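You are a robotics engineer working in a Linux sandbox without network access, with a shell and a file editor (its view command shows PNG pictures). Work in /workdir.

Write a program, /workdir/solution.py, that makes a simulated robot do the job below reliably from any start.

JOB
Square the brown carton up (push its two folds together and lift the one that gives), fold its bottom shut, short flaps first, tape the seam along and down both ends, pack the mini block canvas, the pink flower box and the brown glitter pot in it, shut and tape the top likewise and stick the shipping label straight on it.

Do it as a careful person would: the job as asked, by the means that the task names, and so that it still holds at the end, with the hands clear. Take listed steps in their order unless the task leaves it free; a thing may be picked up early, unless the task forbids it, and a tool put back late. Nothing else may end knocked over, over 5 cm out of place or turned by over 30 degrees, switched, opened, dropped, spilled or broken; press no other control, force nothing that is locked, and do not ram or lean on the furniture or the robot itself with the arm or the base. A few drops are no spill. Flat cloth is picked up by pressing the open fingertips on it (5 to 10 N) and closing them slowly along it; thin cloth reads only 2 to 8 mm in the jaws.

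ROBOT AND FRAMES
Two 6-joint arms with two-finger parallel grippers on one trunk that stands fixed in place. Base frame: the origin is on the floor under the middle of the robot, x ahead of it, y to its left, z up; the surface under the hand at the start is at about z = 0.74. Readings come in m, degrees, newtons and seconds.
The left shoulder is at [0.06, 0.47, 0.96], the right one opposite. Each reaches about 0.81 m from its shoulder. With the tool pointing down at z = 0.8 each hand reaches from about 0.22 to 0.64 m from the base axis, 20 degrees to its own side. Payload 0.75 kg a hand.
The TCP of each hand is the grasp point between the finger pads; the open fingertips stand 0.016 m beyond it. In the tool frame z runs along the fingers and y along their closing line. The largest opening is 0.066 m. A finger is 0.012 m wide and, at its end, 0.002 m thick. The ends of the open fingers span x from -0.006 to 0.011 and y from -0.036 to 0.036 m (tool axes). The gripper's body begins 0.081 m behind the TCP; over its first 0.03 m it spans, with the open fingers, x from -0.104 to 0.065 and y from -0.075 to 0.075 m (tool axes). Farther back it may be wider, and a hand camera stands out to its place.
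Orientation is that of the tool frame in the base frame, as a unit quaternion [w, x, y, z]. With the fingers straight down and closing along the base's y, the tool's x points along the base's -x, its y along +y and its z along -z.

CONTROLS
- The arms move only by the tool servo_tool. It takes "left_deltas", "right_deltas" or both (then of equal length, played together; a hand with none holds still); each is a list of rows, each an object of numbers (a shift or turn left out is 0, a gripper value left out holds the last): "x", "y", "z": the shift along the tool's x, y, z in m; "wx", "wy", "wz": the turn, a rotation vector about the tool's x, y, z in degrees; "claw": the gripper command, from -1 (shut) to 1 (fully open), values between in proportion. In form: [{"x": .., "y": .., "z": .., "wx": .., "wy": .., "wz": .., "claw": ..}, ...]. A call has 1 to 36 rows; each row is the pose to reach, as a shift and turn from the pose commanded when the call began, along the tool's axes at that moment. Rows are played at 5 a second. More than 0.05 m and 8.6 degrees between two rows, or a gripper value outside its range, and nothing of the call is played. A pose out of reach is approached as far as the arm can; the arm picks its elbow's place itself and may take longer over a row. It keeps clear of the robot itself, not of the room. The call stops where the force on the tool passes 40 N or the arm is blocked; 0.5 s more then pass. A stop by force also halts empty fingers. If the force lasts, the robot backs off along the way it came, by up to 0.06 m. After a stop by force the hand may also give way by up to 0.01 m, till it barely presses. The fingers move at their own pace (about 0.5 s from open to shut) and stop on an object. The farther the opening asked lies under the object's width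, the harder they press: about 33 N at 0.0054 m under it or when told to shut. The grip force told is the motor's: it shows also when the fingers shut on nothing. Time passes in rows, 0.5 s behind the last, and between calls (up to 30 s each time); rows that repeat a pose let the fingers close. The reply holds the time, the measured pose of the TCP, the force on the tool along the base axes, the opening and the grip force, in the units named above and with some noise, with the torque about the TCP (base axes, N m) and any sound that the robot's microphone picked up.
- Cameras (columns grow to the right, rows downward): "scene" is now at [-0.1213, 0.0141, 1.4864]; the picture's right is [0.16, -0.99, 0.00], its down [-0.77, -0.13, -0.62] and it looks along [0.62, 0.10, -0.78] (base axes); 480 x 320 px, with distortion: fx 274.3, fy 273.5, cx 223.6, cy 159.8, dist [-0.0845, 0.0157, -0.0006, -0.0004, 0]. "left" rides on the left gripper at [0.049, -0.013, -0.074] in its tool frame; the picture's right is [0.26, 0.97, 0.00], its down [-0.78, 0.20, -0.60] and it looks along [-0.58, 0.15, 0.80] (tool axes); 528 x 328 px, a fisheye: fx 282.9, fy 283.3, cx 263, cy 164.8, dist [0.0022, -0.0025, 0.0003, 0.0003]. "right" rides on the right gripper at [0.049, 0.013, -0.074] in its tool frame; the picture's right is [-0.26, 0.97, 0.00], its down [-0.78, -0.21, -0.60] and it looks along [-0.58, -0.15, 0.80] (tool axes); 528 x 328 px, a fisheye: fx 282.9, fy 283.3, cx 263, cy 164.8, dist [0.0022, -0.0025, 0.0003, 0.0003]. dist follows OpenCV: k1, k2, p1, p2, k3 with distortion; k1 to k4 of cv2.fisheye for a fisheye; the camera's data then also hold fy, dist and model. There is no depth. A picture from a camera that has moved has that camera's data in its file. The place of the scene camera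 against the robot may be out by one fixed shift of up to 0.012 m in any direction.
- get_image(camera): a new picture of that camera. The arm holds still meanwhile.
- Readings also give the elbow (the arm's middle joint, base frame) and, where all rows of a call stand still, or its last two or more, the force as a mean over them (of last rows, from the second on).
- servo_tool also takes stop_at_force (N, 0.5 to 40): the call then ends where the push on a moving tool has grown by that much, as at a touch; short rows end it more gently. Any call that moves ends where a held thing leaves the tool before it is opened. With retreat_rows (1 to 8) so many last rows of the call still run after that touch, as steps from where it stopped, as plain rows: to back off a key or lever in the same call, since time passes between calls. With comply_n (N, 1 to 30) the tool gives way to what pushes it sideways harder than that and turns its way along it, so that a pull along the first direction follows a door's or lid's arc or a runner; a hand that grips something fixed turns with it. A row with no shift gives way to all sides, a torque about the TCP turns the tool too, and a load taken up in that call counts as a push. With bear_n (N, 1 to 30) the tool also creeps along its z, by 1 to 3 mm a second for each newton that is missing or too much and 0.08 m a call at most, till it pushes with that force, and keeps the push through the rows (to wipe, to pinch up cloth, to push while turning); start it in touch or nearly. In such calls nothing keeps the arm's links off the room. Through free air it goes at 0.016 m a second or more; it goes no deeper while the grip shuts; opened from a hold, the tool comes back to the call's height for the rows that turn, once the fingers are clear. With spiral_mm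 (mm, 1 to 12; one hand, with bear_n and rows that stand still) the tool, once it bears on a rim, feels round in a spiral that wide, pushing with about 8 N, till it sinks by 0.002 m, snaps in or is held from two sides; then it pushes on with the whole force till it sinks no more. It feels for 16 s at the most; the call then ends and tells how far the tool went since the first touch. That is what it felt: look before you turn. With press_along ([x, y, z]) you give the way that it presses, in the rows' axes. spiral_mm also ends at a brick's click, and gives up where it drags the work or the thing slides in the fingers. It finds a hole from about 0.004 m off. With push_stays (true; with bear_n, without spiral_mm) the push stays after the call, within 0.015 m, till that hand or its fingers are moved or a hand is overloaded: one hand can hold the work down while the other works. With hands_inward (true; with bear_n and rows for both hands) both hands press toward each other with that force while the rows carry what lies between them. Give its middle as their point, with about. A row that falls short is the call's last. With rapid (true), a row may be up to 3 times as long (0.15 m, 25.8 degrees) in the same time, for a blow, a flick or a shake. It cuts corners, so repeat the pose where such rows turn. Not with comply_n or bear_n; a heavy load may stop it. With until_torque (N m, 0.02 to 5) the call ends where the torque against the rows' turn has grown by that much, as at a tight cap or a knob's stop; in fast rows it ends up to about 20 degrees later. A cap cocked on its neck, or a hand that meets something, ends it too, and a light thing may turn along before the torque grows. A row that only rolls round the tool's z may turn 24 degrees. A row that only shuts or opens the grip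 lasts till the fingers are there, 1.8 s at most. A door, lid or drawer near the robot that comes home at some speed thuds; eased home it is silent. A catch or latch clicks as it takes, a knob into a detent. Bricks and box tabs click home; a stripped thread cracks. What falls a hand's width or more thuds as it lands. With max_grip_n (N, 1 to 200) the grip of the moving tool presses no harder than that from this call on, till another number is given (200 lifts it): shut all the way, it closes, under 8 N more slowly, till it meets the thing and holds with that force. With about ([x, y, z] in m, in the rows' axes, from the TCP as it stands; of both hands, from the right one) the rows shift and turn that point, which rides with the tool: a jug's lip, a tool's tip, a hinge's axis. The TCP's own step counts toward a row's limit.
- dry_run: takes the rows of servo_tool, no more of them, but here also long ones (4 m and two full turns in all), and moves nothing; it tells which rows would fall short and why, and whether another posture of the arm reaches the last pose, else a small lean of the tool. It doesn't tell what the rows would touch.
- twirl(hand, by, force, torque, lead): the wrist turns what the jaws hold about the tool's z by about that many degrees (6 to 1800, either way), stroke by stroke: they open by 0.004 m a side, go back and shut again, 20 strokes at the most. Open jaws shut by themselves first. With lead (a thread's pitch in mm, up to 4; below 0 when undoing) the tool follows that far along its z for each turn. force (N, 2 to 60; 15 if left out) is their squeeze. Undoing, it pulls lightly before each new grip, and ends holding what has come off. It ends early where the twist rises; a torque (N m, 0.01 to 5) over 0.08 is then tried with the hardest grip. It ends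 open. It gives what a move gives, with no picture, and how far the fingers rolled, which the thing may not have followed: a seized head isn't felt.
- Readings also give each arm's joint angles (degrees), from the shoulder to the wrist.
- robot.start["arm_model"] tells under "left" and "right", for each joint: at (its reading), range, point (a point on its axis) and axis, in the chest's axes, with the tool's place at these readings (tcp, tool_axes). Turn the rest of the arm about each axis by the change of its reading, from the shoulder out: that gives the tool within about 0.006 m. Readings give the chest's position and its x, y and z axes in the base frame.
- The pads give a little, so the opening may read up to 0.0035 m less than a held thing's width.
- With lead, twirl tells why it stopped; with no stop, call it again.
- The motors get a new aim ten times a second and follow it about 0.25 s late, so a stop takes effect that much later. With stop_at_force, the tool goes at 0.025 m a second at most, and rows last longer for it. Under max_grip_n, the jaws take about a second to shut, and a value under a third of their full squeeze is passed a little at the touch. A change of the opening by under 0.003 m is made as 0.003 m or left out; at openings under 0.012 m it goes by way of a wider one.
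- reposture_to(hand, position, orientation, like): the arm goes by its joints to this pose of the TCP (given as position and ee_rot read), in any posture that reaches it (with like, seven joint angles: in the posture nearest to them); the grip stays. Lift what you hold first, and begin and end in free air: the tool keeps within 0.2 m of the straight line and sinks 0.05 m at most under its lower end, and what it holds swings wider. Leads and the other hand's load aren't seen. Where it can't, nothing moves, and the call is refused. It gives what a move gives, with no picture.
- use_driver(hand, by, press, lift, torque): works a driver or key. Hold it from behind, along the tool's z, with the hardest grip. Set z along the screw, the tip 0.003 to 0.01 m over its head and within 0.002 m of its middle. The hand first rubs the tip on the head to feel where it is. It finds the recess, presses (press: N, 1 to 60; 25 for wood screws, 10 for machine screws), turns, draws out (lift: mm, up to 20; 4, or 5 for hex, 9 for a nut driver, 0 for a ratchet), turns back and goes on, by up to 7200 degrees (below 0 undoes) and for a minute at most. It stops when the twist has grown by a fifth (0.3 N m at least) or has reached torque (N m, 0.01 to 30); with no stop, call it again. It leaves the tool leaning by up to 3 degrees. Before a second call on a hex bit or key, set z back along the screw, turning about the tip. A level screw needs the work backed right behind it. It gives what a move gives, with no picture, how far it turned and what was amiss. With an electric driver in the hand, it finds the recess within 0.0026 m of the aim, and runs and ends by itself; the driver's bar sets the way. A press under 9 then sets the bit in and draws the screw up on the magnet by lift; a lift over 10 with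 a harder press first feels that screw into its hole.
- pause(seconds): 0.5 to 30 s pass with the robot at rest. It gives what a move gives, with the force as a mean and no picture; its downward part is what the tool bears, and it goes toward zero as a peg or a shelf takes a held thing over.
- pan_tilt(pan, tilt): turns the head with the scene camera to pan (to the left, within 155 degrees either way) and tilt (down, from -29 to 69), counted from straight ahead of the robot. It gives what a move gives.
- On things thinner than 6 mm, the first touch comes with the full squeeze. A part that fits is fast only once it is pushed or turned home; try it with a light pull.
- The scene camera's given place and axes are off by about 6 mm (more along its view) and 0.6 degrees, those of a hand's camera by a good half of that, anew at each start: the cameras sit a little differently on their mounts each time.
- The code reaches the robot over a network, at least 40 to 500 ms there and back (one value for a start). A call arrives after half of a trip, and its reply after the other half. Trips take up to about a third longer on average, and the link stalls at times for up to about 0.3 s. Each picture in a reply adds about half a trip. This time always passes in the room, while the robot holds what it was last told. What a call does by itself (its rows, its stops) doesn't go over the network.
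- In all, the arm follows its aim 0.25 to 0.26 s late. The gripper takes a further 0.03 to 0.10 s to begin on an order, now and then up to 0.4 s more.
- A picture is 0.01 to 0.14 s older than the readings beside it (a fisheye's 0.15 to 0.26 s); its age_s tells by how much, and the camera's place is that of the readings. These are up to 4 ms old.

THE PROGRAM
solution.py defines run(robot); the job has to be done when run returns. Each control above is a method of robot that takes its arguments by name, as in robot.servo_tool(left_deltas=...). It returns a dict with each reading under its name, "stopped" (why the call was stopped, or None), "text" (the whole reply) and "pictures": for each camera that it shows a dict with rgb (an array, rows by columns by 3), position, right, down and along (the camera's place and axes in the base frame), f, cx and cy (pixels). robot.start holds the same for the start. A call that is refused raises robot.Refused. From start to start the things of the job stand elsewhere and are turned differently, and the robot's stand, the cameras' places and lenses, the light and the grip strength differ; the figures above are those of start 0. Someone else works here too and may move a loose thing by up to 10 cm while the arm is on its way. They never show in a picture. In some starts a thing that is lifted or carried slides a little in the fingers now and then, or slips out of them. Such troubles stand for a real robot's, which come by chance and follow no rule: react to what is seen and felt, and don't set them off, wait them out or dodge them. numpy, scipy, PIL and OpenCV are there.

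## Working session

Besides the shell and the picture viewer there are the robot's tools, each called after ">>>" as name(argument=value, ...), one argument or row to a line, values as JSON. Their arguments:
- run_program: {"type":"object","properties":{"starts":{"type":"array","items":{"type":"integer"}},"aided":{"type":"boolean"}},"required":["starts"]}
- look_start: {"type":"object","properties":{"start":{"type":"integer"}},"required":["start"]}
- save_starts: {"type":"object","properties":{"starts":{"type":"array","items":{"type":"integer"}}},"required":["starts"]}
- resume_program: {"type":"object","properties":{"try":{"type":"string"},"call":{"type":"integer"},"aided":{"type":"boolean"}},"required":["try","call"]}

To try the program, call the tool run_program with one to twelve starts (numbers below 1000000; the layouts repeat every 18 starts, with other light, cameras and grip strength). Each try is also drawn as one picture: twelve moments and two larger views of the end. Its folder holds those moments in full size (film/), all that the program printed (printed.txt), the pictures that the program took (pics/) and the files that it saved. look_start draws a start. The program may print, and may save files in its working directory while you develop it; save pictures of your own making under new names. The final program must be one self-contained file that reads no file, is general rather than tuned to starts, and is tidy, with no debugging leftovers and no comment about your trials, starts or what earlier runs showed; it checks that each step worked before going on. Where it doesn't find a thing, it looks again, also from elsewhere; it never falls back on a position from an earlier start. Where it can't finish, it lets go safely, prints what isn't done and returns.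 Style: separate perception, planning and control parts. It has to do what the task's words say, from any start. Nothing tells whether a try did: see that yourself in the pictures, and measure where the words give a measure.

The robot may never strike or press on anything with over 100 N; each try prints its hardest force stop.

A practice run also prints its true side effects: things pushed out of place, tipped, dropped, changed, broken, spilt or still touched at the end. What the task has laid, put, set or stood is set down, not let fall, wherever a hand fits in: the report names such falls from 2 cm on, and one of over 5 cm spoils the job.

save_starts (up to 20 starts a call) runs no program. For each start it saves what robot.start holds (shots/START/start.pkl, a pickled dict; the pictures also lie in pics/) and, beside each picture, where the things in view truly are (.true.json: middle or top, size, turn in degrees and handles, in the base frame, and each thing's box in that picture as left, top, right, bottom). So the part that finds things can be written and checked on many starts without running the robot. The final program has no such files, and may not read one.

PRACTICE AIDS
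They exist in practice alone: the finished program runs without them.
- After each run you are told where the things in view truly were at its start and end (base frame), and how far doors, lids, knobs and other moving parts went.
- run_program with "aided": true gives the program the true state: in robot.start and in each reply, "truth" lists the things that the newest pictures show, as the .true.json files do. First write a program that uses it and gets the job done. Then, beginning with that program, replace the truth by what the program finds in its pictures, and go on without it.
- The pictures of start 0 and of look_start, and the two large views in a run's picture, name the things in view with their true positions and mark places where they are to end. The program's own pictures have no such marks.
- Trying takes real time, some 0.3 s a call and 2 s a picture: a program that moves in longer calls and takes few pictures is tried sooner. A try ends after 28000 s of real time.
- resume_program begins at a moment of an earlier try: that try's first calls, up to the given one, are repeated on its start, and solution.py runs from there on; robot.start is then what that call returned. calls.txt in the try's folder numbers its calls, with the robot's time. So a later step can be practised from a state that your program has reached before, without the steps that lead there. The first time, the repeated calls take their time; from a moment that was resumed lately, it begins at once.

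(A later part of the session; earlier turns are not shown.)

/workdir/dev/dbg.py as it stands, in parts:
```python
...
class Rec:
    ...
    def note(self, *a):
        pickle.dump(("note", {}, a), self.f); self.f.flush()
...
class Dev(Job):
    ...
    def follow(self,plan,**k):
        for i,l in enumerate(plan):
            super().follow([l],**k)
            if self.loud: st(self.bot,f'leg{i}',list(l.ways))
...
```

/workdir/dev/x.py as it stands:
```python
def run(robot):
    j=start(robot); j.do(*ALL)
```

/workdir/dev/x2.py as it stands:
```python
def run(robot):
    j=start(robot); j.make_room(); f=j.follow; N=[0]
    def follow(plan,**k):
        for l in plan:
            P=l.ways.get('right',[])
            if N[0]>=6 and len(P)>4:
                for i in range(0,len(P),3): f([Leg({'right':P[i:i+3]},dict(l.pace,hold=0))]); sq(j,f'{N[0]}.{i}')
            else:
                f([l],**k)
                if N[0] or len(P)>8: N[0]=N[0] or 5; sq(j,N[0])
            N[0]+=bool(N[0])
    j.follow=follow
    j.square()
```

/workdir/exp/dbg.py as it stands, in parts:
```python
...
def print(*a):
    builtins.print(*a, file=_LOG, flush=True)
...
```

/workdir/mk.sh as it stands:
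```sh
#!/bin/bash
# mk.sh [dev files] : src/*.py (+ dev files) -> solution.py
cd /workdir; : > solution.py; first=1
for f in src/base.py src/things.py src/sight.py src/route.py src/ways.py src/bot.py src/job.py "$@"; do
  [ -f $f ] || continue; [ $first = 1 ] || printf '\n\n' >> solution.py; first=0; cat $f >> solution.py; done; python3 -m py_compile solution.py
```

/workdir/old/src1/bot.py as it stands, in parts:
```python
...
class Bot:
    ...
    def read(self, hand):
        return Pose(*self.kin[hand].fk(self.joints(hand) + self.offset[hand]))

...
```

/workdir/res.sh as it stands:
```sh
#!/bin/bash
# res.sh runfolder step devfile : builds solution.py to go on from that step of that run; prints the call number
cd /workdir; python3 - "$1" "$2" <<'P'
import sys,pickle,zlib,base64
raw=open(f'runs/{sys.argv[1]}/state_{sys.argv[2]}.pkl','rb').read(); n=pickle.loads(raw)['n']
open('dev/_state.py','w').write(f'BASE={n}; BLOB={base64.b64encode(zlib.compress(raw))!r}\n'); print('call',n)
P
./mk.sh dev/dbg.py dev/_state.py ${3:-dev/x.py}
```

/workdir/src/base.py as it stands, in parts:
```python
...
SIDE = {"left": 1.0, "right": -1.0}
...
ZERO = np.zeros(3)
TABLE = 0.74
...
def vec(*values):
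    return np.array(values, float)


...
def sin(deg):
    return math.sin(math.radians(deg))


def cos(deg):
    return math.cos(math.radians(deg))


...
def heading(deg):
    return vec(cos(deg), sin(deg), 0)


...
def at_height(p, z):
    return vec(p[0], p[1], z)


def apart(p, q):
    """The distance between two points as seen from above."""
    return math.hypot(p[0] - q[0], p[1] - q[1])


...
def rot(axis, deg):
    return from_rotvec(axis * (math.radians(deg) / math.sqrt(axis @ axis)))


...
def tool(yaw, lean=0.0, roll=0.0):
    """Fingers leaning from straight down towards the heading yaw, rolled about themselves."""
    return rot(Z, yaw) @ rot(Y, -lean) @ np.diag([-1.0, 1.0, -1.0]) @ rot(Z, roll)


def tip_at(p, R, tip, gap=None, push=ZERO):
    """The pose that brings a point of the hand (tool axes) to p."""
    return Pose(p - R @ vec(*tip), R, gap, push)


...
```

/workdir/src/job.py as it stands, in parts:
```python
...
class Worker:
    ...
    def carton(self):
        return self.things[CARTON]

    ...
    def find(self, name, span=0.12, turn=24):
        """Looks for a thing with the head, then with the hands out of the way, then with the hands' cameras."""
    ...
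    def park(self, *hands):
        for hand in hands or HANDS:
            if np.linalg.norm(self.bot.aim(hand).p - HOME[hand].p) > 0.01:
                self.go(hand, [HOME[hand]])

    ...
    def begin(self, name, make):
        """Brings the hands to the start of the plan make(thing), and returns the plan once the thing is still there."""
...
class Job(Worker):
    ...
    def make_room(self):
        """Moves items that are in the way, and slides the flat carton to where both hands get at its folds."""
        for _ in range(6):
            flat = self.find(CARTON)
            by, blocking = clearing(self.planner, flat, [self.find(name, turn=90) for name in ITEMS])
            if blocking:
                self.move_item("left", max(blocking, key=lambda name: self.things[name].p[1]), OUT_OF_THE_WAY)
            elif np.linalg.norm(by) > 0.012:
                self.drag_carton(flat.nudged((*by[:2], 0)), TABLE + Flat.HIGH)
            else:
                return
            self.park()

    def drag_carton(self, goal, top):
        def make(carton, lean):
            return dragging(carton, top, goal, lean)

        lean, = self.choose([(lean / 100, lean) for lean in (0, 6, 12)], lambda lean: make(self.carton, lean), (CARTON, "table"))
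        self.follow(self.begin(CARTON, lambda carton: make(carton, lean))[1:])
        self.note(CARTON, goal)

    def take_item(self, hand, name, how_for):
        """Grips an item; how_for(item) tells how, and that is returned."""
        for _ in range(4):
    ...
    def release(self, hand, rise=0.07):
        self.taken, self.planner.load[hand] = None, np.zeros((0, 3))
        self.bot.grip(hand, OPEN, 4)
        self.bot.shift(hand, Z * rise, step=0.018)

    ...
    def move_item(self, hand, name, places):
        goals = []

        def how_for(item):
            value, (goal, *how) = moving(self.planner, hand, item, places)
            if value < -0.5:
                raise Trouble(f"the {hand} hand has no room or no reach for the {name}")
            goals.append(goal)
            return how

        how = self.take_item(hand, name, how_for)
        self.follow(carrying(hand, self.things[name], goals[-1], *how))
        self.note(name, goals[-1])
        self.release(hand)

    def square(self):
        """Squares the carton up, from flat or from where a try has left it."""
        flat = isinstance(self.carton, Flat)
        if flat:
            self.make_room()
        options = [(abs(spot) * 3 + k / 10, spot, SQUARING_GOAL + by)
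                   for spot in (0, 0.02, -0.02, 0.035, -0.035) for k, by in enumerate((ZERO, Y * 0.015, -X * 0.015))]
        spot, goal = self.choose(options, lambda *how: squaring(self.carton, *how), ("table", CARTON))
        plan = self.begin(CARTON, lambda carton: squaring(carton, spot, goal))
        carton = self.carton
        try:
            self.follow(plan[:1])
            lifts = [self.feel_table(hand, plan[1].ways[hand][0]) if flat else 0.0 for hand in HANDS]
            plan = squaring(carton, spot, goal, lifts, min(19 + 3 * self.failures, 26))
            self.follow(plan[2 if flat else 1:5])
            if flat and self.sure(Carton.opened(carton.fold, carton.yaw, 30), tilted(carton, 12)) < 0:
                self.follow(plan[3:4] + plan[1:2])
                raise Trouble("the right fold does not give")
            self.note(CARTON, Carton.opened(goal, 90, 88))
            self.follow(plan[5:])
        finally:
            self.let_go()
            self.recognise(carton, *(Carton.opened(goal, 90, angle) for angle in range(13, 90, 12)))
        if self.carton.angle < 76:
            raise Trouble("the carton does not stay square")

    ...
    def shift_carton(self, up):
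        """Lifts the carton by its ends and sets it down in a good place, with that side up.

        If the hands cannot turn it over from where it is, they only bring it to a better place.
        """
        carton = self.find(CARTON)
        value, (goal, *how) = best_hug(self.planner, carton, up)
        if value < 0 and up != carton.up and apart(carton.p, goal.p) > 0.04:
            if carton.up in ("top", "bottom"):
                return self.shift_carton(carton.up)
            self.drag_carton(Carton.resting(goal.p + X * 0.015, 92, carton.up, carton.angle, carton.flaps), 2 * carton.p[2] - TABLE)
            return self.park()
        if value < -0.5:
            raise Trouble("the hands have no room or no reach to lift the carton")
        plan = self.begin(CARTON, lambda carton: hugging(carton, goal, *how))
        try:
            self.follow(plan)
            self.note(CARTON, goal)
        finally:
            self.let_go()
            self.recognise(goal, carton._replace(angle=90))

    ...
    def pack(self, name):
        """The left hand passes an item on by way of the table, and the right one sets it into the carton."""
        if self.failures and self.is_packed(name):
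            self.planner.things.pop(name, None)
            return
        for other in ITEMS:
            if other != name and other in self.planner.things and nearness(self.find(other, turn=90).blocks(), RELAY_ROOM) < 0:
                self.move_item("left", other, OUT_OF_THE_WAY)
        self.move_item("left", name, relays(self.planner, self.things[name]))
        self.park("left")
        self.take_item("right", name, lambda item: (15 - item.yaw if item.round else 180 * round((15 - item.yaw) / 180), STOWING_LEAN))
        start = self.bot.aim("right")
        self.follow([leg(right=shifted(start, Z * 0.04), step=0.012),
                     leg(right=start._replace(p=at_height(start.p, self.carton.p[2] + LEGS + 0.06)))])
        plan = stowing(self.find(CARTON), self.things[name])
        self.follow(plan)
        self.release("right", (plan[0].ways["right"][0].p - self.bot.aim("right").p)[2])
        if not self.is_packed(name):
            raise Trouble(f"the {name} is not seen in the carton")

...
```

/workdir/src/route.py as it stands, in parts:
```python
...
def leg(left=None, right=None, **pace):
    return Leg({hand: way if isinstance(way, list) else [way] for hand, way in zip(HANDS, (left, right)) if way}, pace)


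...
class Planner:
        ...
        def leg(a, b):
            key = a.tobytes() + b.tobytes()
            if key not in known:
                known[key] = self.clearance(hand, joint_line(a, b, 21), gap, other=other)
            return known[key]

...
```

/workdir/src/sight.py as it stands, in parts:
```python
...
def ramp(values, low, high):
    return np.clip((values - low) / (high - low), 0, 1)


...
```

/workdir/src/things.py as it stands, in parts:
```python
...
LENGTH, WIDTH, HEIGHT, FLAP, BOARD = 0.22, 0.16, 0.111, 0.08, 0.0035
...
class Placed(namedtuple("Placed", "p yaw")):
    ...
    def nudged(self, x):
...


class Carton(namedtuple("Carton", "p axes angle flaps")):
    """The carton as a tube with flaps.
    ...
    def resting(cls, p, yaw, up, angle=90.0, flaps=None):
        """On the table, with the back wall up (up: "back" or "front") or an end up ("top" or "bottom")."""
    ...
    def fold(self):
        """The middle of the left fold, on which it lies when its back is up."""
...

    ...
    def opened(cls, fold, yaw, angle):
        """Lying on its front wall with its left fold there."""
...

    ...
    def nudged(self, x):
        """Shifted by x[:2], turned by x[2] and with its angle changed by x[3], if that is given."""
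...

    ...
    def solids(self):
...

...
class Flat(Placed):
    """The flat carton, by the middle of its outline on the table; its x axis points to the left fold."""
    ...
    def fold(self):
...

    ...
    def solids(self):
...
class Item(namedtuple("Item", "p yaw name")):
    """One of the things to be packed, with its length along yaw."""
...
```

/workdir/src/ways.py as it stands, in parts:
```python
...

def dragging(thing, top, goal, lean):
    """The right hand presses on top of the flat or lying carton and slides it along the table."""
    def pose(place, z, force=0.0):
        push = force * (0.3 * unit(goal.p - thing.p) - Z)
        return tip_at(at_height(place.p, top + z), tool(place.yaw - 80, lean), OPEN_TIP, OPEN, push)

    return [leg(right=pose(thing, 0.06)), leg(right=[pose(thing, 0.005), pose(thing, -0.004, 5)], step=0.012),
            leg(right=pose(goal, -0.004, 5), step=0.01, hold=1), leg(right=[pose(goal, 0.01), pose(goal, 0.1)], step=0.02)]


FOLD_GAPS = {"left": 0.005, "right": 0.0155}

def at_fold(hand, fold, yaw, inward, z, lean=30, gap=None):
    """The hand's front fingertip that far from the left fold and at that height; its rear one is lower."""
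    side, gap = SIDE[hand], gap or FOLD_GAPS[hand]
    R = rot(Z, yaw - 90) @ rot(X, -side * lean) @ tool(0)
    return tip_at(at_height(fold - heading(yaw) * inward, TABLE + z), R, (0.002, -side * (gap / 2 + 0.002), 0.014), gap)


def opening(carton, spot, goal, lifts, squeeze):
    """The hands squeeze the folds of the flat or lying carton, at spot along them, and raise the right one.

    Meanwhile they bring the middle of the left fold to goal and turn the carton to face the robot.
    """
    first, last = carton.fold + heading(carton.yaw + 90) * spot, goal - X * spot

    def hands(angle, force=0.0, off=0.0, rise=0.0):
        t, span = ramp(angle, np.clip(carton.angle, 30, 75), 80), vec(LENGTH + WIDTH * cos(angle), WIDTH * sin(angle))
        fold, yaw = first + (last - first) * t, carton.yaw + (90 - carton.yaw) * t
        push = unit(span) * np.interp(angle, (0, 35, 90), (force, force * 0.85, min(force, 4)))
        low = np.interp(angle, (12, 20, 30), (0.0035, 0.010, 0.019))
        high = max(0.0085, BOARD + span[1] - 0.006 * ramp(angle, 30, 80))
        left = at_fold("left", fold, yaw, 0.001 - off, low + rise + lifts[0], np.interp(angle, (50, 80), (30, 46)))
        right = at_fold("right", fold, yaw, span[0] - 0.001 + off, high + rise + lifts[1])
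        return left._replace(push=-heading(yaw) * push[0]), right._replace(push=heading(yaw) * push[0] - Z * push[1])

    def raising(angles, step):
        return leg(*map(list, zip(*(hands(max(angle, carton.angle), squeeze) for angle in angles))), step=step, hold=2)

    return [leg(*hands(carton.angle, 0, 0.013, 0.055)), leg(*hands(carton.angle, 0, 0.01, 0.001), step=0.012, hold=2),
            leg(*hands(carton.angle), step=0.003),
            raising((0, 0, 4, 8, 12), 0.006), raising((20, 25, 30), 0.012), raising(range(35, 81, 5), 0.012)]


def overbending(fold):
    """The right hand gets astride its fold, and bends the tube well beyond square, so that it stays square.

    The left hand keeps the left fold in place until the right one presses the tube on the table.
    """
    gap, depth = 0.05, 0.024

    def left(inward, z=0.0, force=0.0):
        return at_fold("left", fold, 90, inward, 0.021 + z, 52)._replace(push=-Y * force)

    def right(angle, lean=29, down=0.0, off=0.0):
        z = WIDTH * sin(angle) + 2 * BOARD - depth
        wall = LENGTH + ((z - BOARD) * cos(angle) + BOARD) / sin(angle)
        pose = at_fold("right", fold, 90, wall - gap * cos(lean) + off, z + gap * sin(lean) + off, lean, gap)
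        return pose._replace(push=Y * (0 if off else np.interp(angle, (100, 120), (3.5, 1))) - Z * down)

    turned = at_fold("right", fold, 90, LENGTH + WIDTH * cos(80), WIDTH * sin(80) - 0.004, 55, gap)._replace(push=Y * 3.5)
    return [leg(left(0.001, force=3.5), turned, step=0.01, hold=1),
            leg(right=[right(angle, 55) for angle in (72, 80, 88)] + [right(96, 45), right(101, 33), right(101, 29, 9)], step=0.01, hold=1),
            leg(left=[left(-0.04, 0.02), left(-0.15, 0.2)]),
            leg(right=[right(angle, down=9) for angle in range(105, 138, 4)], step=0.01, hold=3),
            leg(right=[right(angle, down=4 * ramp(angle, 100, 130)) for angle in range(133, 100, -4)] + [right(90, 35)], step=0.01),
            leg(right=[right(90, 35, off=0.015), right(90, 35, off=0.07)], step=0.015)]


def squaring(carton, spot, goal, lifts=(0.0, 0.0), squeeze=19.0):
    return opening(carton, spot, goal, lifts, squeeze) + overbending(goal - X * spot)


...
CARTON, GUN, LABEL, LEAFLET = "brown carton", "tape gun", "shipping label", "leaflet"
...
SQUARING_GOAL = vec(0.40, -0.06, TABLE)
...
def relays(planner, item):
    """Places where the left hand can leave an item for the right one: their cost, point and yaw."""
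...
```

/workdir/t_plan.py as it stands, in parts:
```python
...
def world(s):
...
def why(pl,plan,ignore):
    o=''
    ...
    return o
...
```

>>> resume_program(
  try="088_start0",
  call=49,
  aided=true,
)

```text
start 0: the program ran to its end; ended at 181 s after 75 calls; force stops 0; side effects: none; picture: runs/090_start0/film.png
truly, at the start (base frame, m): brown carton middle [0.422, -0.118, 0.742], turned -86.0 degrees; mini block canvas middle [0.333, 0.07, 0.757], turned -72.0 degrees; brown carton inside top [0.373, -0.122, 0.823], turned -86.0 degrees; pink flower box middle [0.364, 0.203, 0.757], turned -141.0 degrees; brown glitter pot middle [0.497, 0.037, 0.76], turned -92.0 degrees; shipping label middle [0.49, 0.184, 0.815], turned -94.0 degrees; label feeder middle [0.516, 0.182, 0.777], turned -94.0 degrees; brown carton back bottom flap middle [0.339, -0.285, 0.751], turned to 0.0 degrees (shut 90.0, open 0.0); brown carton left bottom flap middle [0.328, -0.095, 0.748], turned to 0.0 degrees (shut 90.0, open 0.0); brown carton back wall middle [0.435, -0.278, 0.751], turned to 178.0 degrees (shut 90.0, open 0.0); brown carton left wall middle [0.42, -0.088, 0.748], turned to 2.0 degrees (shut 90.0, open 0.0); brown carton front bottom flap middle [0.326, -0.125, 0.742], turned to 0.0 degrees (shut 90.0, open 0.0); brown carton back top flap middle [0.531, -0.27, 0.751], turned to 0.0 degrees (shut 90.0, open 0.0); brown carton left top flap middle [0.512, -0.081, 0.748], turned to 0.0 degrees (shut 90.0, open 0.0); brown carton front top flap middle [0.518, -0.111, 0.742], turned to 0.0 degrees (shut 90.0, open 0.0); carton leaflet middle [0.728, -0.132, 0.873], turned -94.0 degrees
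truly, at the end (base frame, m): brown carton middle [0.396, -0.15, 0.742], turned -90.0 degrees; mini block canvas middle [0.38, 0.319, 0.757], turned -110.0 degrees; pink flower box middle [0.364, 0.203, 0.757], turned -141.0 degrees; brown glitter pot middle [0.497, 0.037, 0.76], turned -92.0 degrees; shipping label middle [0.49, 0.184, 0.815], turned -94.0 degrees; brown carton right bottom flap middle [0.304, -0.27, 0.823], turned to 0.0 degrees (shut 90.0, open 0.0); brown carton right wall middle [0.397, -0.27, 0.823], turned to 84.2 degrees (shut 90.0, open 0.0); label feeder middle [0.516, 0.182, 0.777], turned -94.0 degrees; red tape gun middle [0.531, -0.47, 0.769], turned -4.0 degrees; brown carton right top flap middle [0.489, -0.269, 0.823], turned to 0.3 degrees (shut 90.0, open 0.0); brown carton back bottom flap middle [0.3, -0.166, 0.905], turned to 0.0 degrees (shut 90.0, open 0.0); brown carton back wall middle [0.396, -0.166, 0.905], turned to 95.8 degrees (shut 90.0, open 0.0); brown carton left bottom flap middle [0.304, -0.046, 0.823], turned to -0.0 degrees (shut 90.0, open 0.0); brown carton back top flap middle [0.493, -0.165, 0.905], turned to 0.0 degrees (shut 90.0, open 0.0); brown carton left wall middle [0.396, -0.046, 0.823], turned to 84.2 degrees (shut 90.0, open 0.0); brown carton left top flap middle [0.488, -0.046, 0.823], turned to -0.0 degrees (shut 90.0, open 0.0)
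truly, parts that move: brown carton back bottom flap turns from 90 (shut) to 0 (open) degrees: 0 at the start, 0 to 0 on the way, 0 at the end; brown carton left bottom flap turns from 90 (shut) to 0 (open) degrees: 0 at the start, 0 to 0 on the way, -0 at the end; brown carton back wall turns from 90 (shut) to 0 (open) degrees: 178 at the start, 45 to 178 on the way, 95.8 at the end; brown carton left wall turns from 90 (shut) to 0 (open) degrees: 2 at the start, 2 to 135 on the way, 84.2 at the end; brown carton front bottom flap turns from 90 (shut) to 0 (open) degrees: 0 at the start, 0 to 0.7 on the way, 0.7 at the end; brown carton back top flap turns from 90 (shut) to 0 (open) degrees: 0 at the start, 0 to 0 on the way, 0 at the end; brown carton left top flap turns from 90 (shut) to 0 (open) degrees: 0 at the start, 0 to 0 on the way, -0 at the end; brown carton front top flap turns from 90 (shut) to 0 (open) degrees: 0 at the start, 0 to 0.6 on the way, 0.5 at the end
```

```bash
cd /workdir && R=$(ls runs | tail -1); grep -v "^   see" runs/$R/log.txt | cut -c1-190 | sed 's/  */ /g;s/\. / /g;s/\.\]/]/g'
```

```text
 choose 0.06 [0, array([ 0.4 , -0.06, 0.74])] 0s
 sure 0.29 bw=150 lw=30
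 SQ 5 root [0.405, -0.169, 0.749] -91.0 back [0.403, -0.193, 0.911] a [84.8] | l front[411 -52 758] F[-1 9 4] | r front[ 398 -301 904] F[ 8 -4 12]
 SQ 6 root [0.395, -0.182, 0.751] -88.0 back [0.395, -0.193, 0.915] a [91.0] | l front[394 -65 762] F[2 1 4] | r front[ 396 -302 905] F[-2 -2 18]
 SQ 7.0 root [0.393, -0.182, 0.763] -90.0 back [0.392, -0.147, 0.923] a [102.0] | l front[394 -65 762] F[1 1 3] | r front[ 393 -256 924] F[ 2 -2 -6]
 SQ 7.3 root [0.399, -0.217, 0.777] -91.0 back [0.398, -0.115, 0.903] a [133.3] | l front[405 -56 760] F[0 5 3] | r front[ 396 -223 898] F[-8 -9 0]
 SQ 8 root [0.392, -0.15, 0.742] -91.0 back [0.393, -0.104, 0.899] a [106.6] | l front[401 93 960] F[ 9 -5 -3] | r front[ 390 -213 899] F[-8 -3 0]
 SQ 9.0 root [0.392, -0.15, 0.742] -91.0 back [0.393, -0.074, 0.886] a [118.1] | l front[401 93 960] F[10 -6 -4] | r front[ 389 -183 887] F[-5 -1 8]
 SQ 9.3 root [0.391, -0.16, 0.742] -91.0 back [0.392, -0.055, 0.866] a [131.2] | l front[401 93 960] F[10 -6 -4] | r front[ 389 -163 867] F[-6 -3 5]
 SQ 9.6 root [0.398, -0.154, 0.742] -90.0 back [0.399, -0.041, 0.858] a [135.0] | l front[401 93 960] F[10 -6 -4] | r front[ 397 -149 859] F[-12 -11 24]
 SQ 10.0 root [0.396, -0.154, 0.742] -90.0 back [0.396, -0.056, 0.871] a [128.0] | l front[401 93 960] F[10 -6 -4] | r front[ 395 -164 873] F[ 9 6 -4]
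 SQ 10.3 root [0.396, -0.15, 0.742] -90.0 back [0.396, -0.077, 0.888] a [116.8] | l front[401 93 960] F[10 -6 -5] | r front[ 395 -185 891] F[10 5 -4]
 SQ 10.6 root [0.396, -0.15, 0.742] -90.0 back [0.396, -0.109, 0.9] a [104.6] | l front[401 93 960] F[10 -6 -4] | r front[ 395 -209 904] F[ 9 4 -4]
 SQ 10.9 root [0.396, -0.15, 0.742] -90.0 back [0.396, -0.163, 0.905] a [85.1] | l front[401 93 960] F[ 9 -7 -5] | r front[ 395 -238 913] F[10 2 -4]
 SQ 11 root [0.396, -0.15, 0.742] -90.0 back [0.396, -0.166, 0.905] a [84.2] | l front[401 93 960] F[ 8 -6 -3] | r front[ 397 -315 981] F[ 1 0 -6]
 recognised n=75 back [ 0.395 -0.153] 90 a85 err[-1 6 1] 0 tilt2 bw=96 lw=84
```

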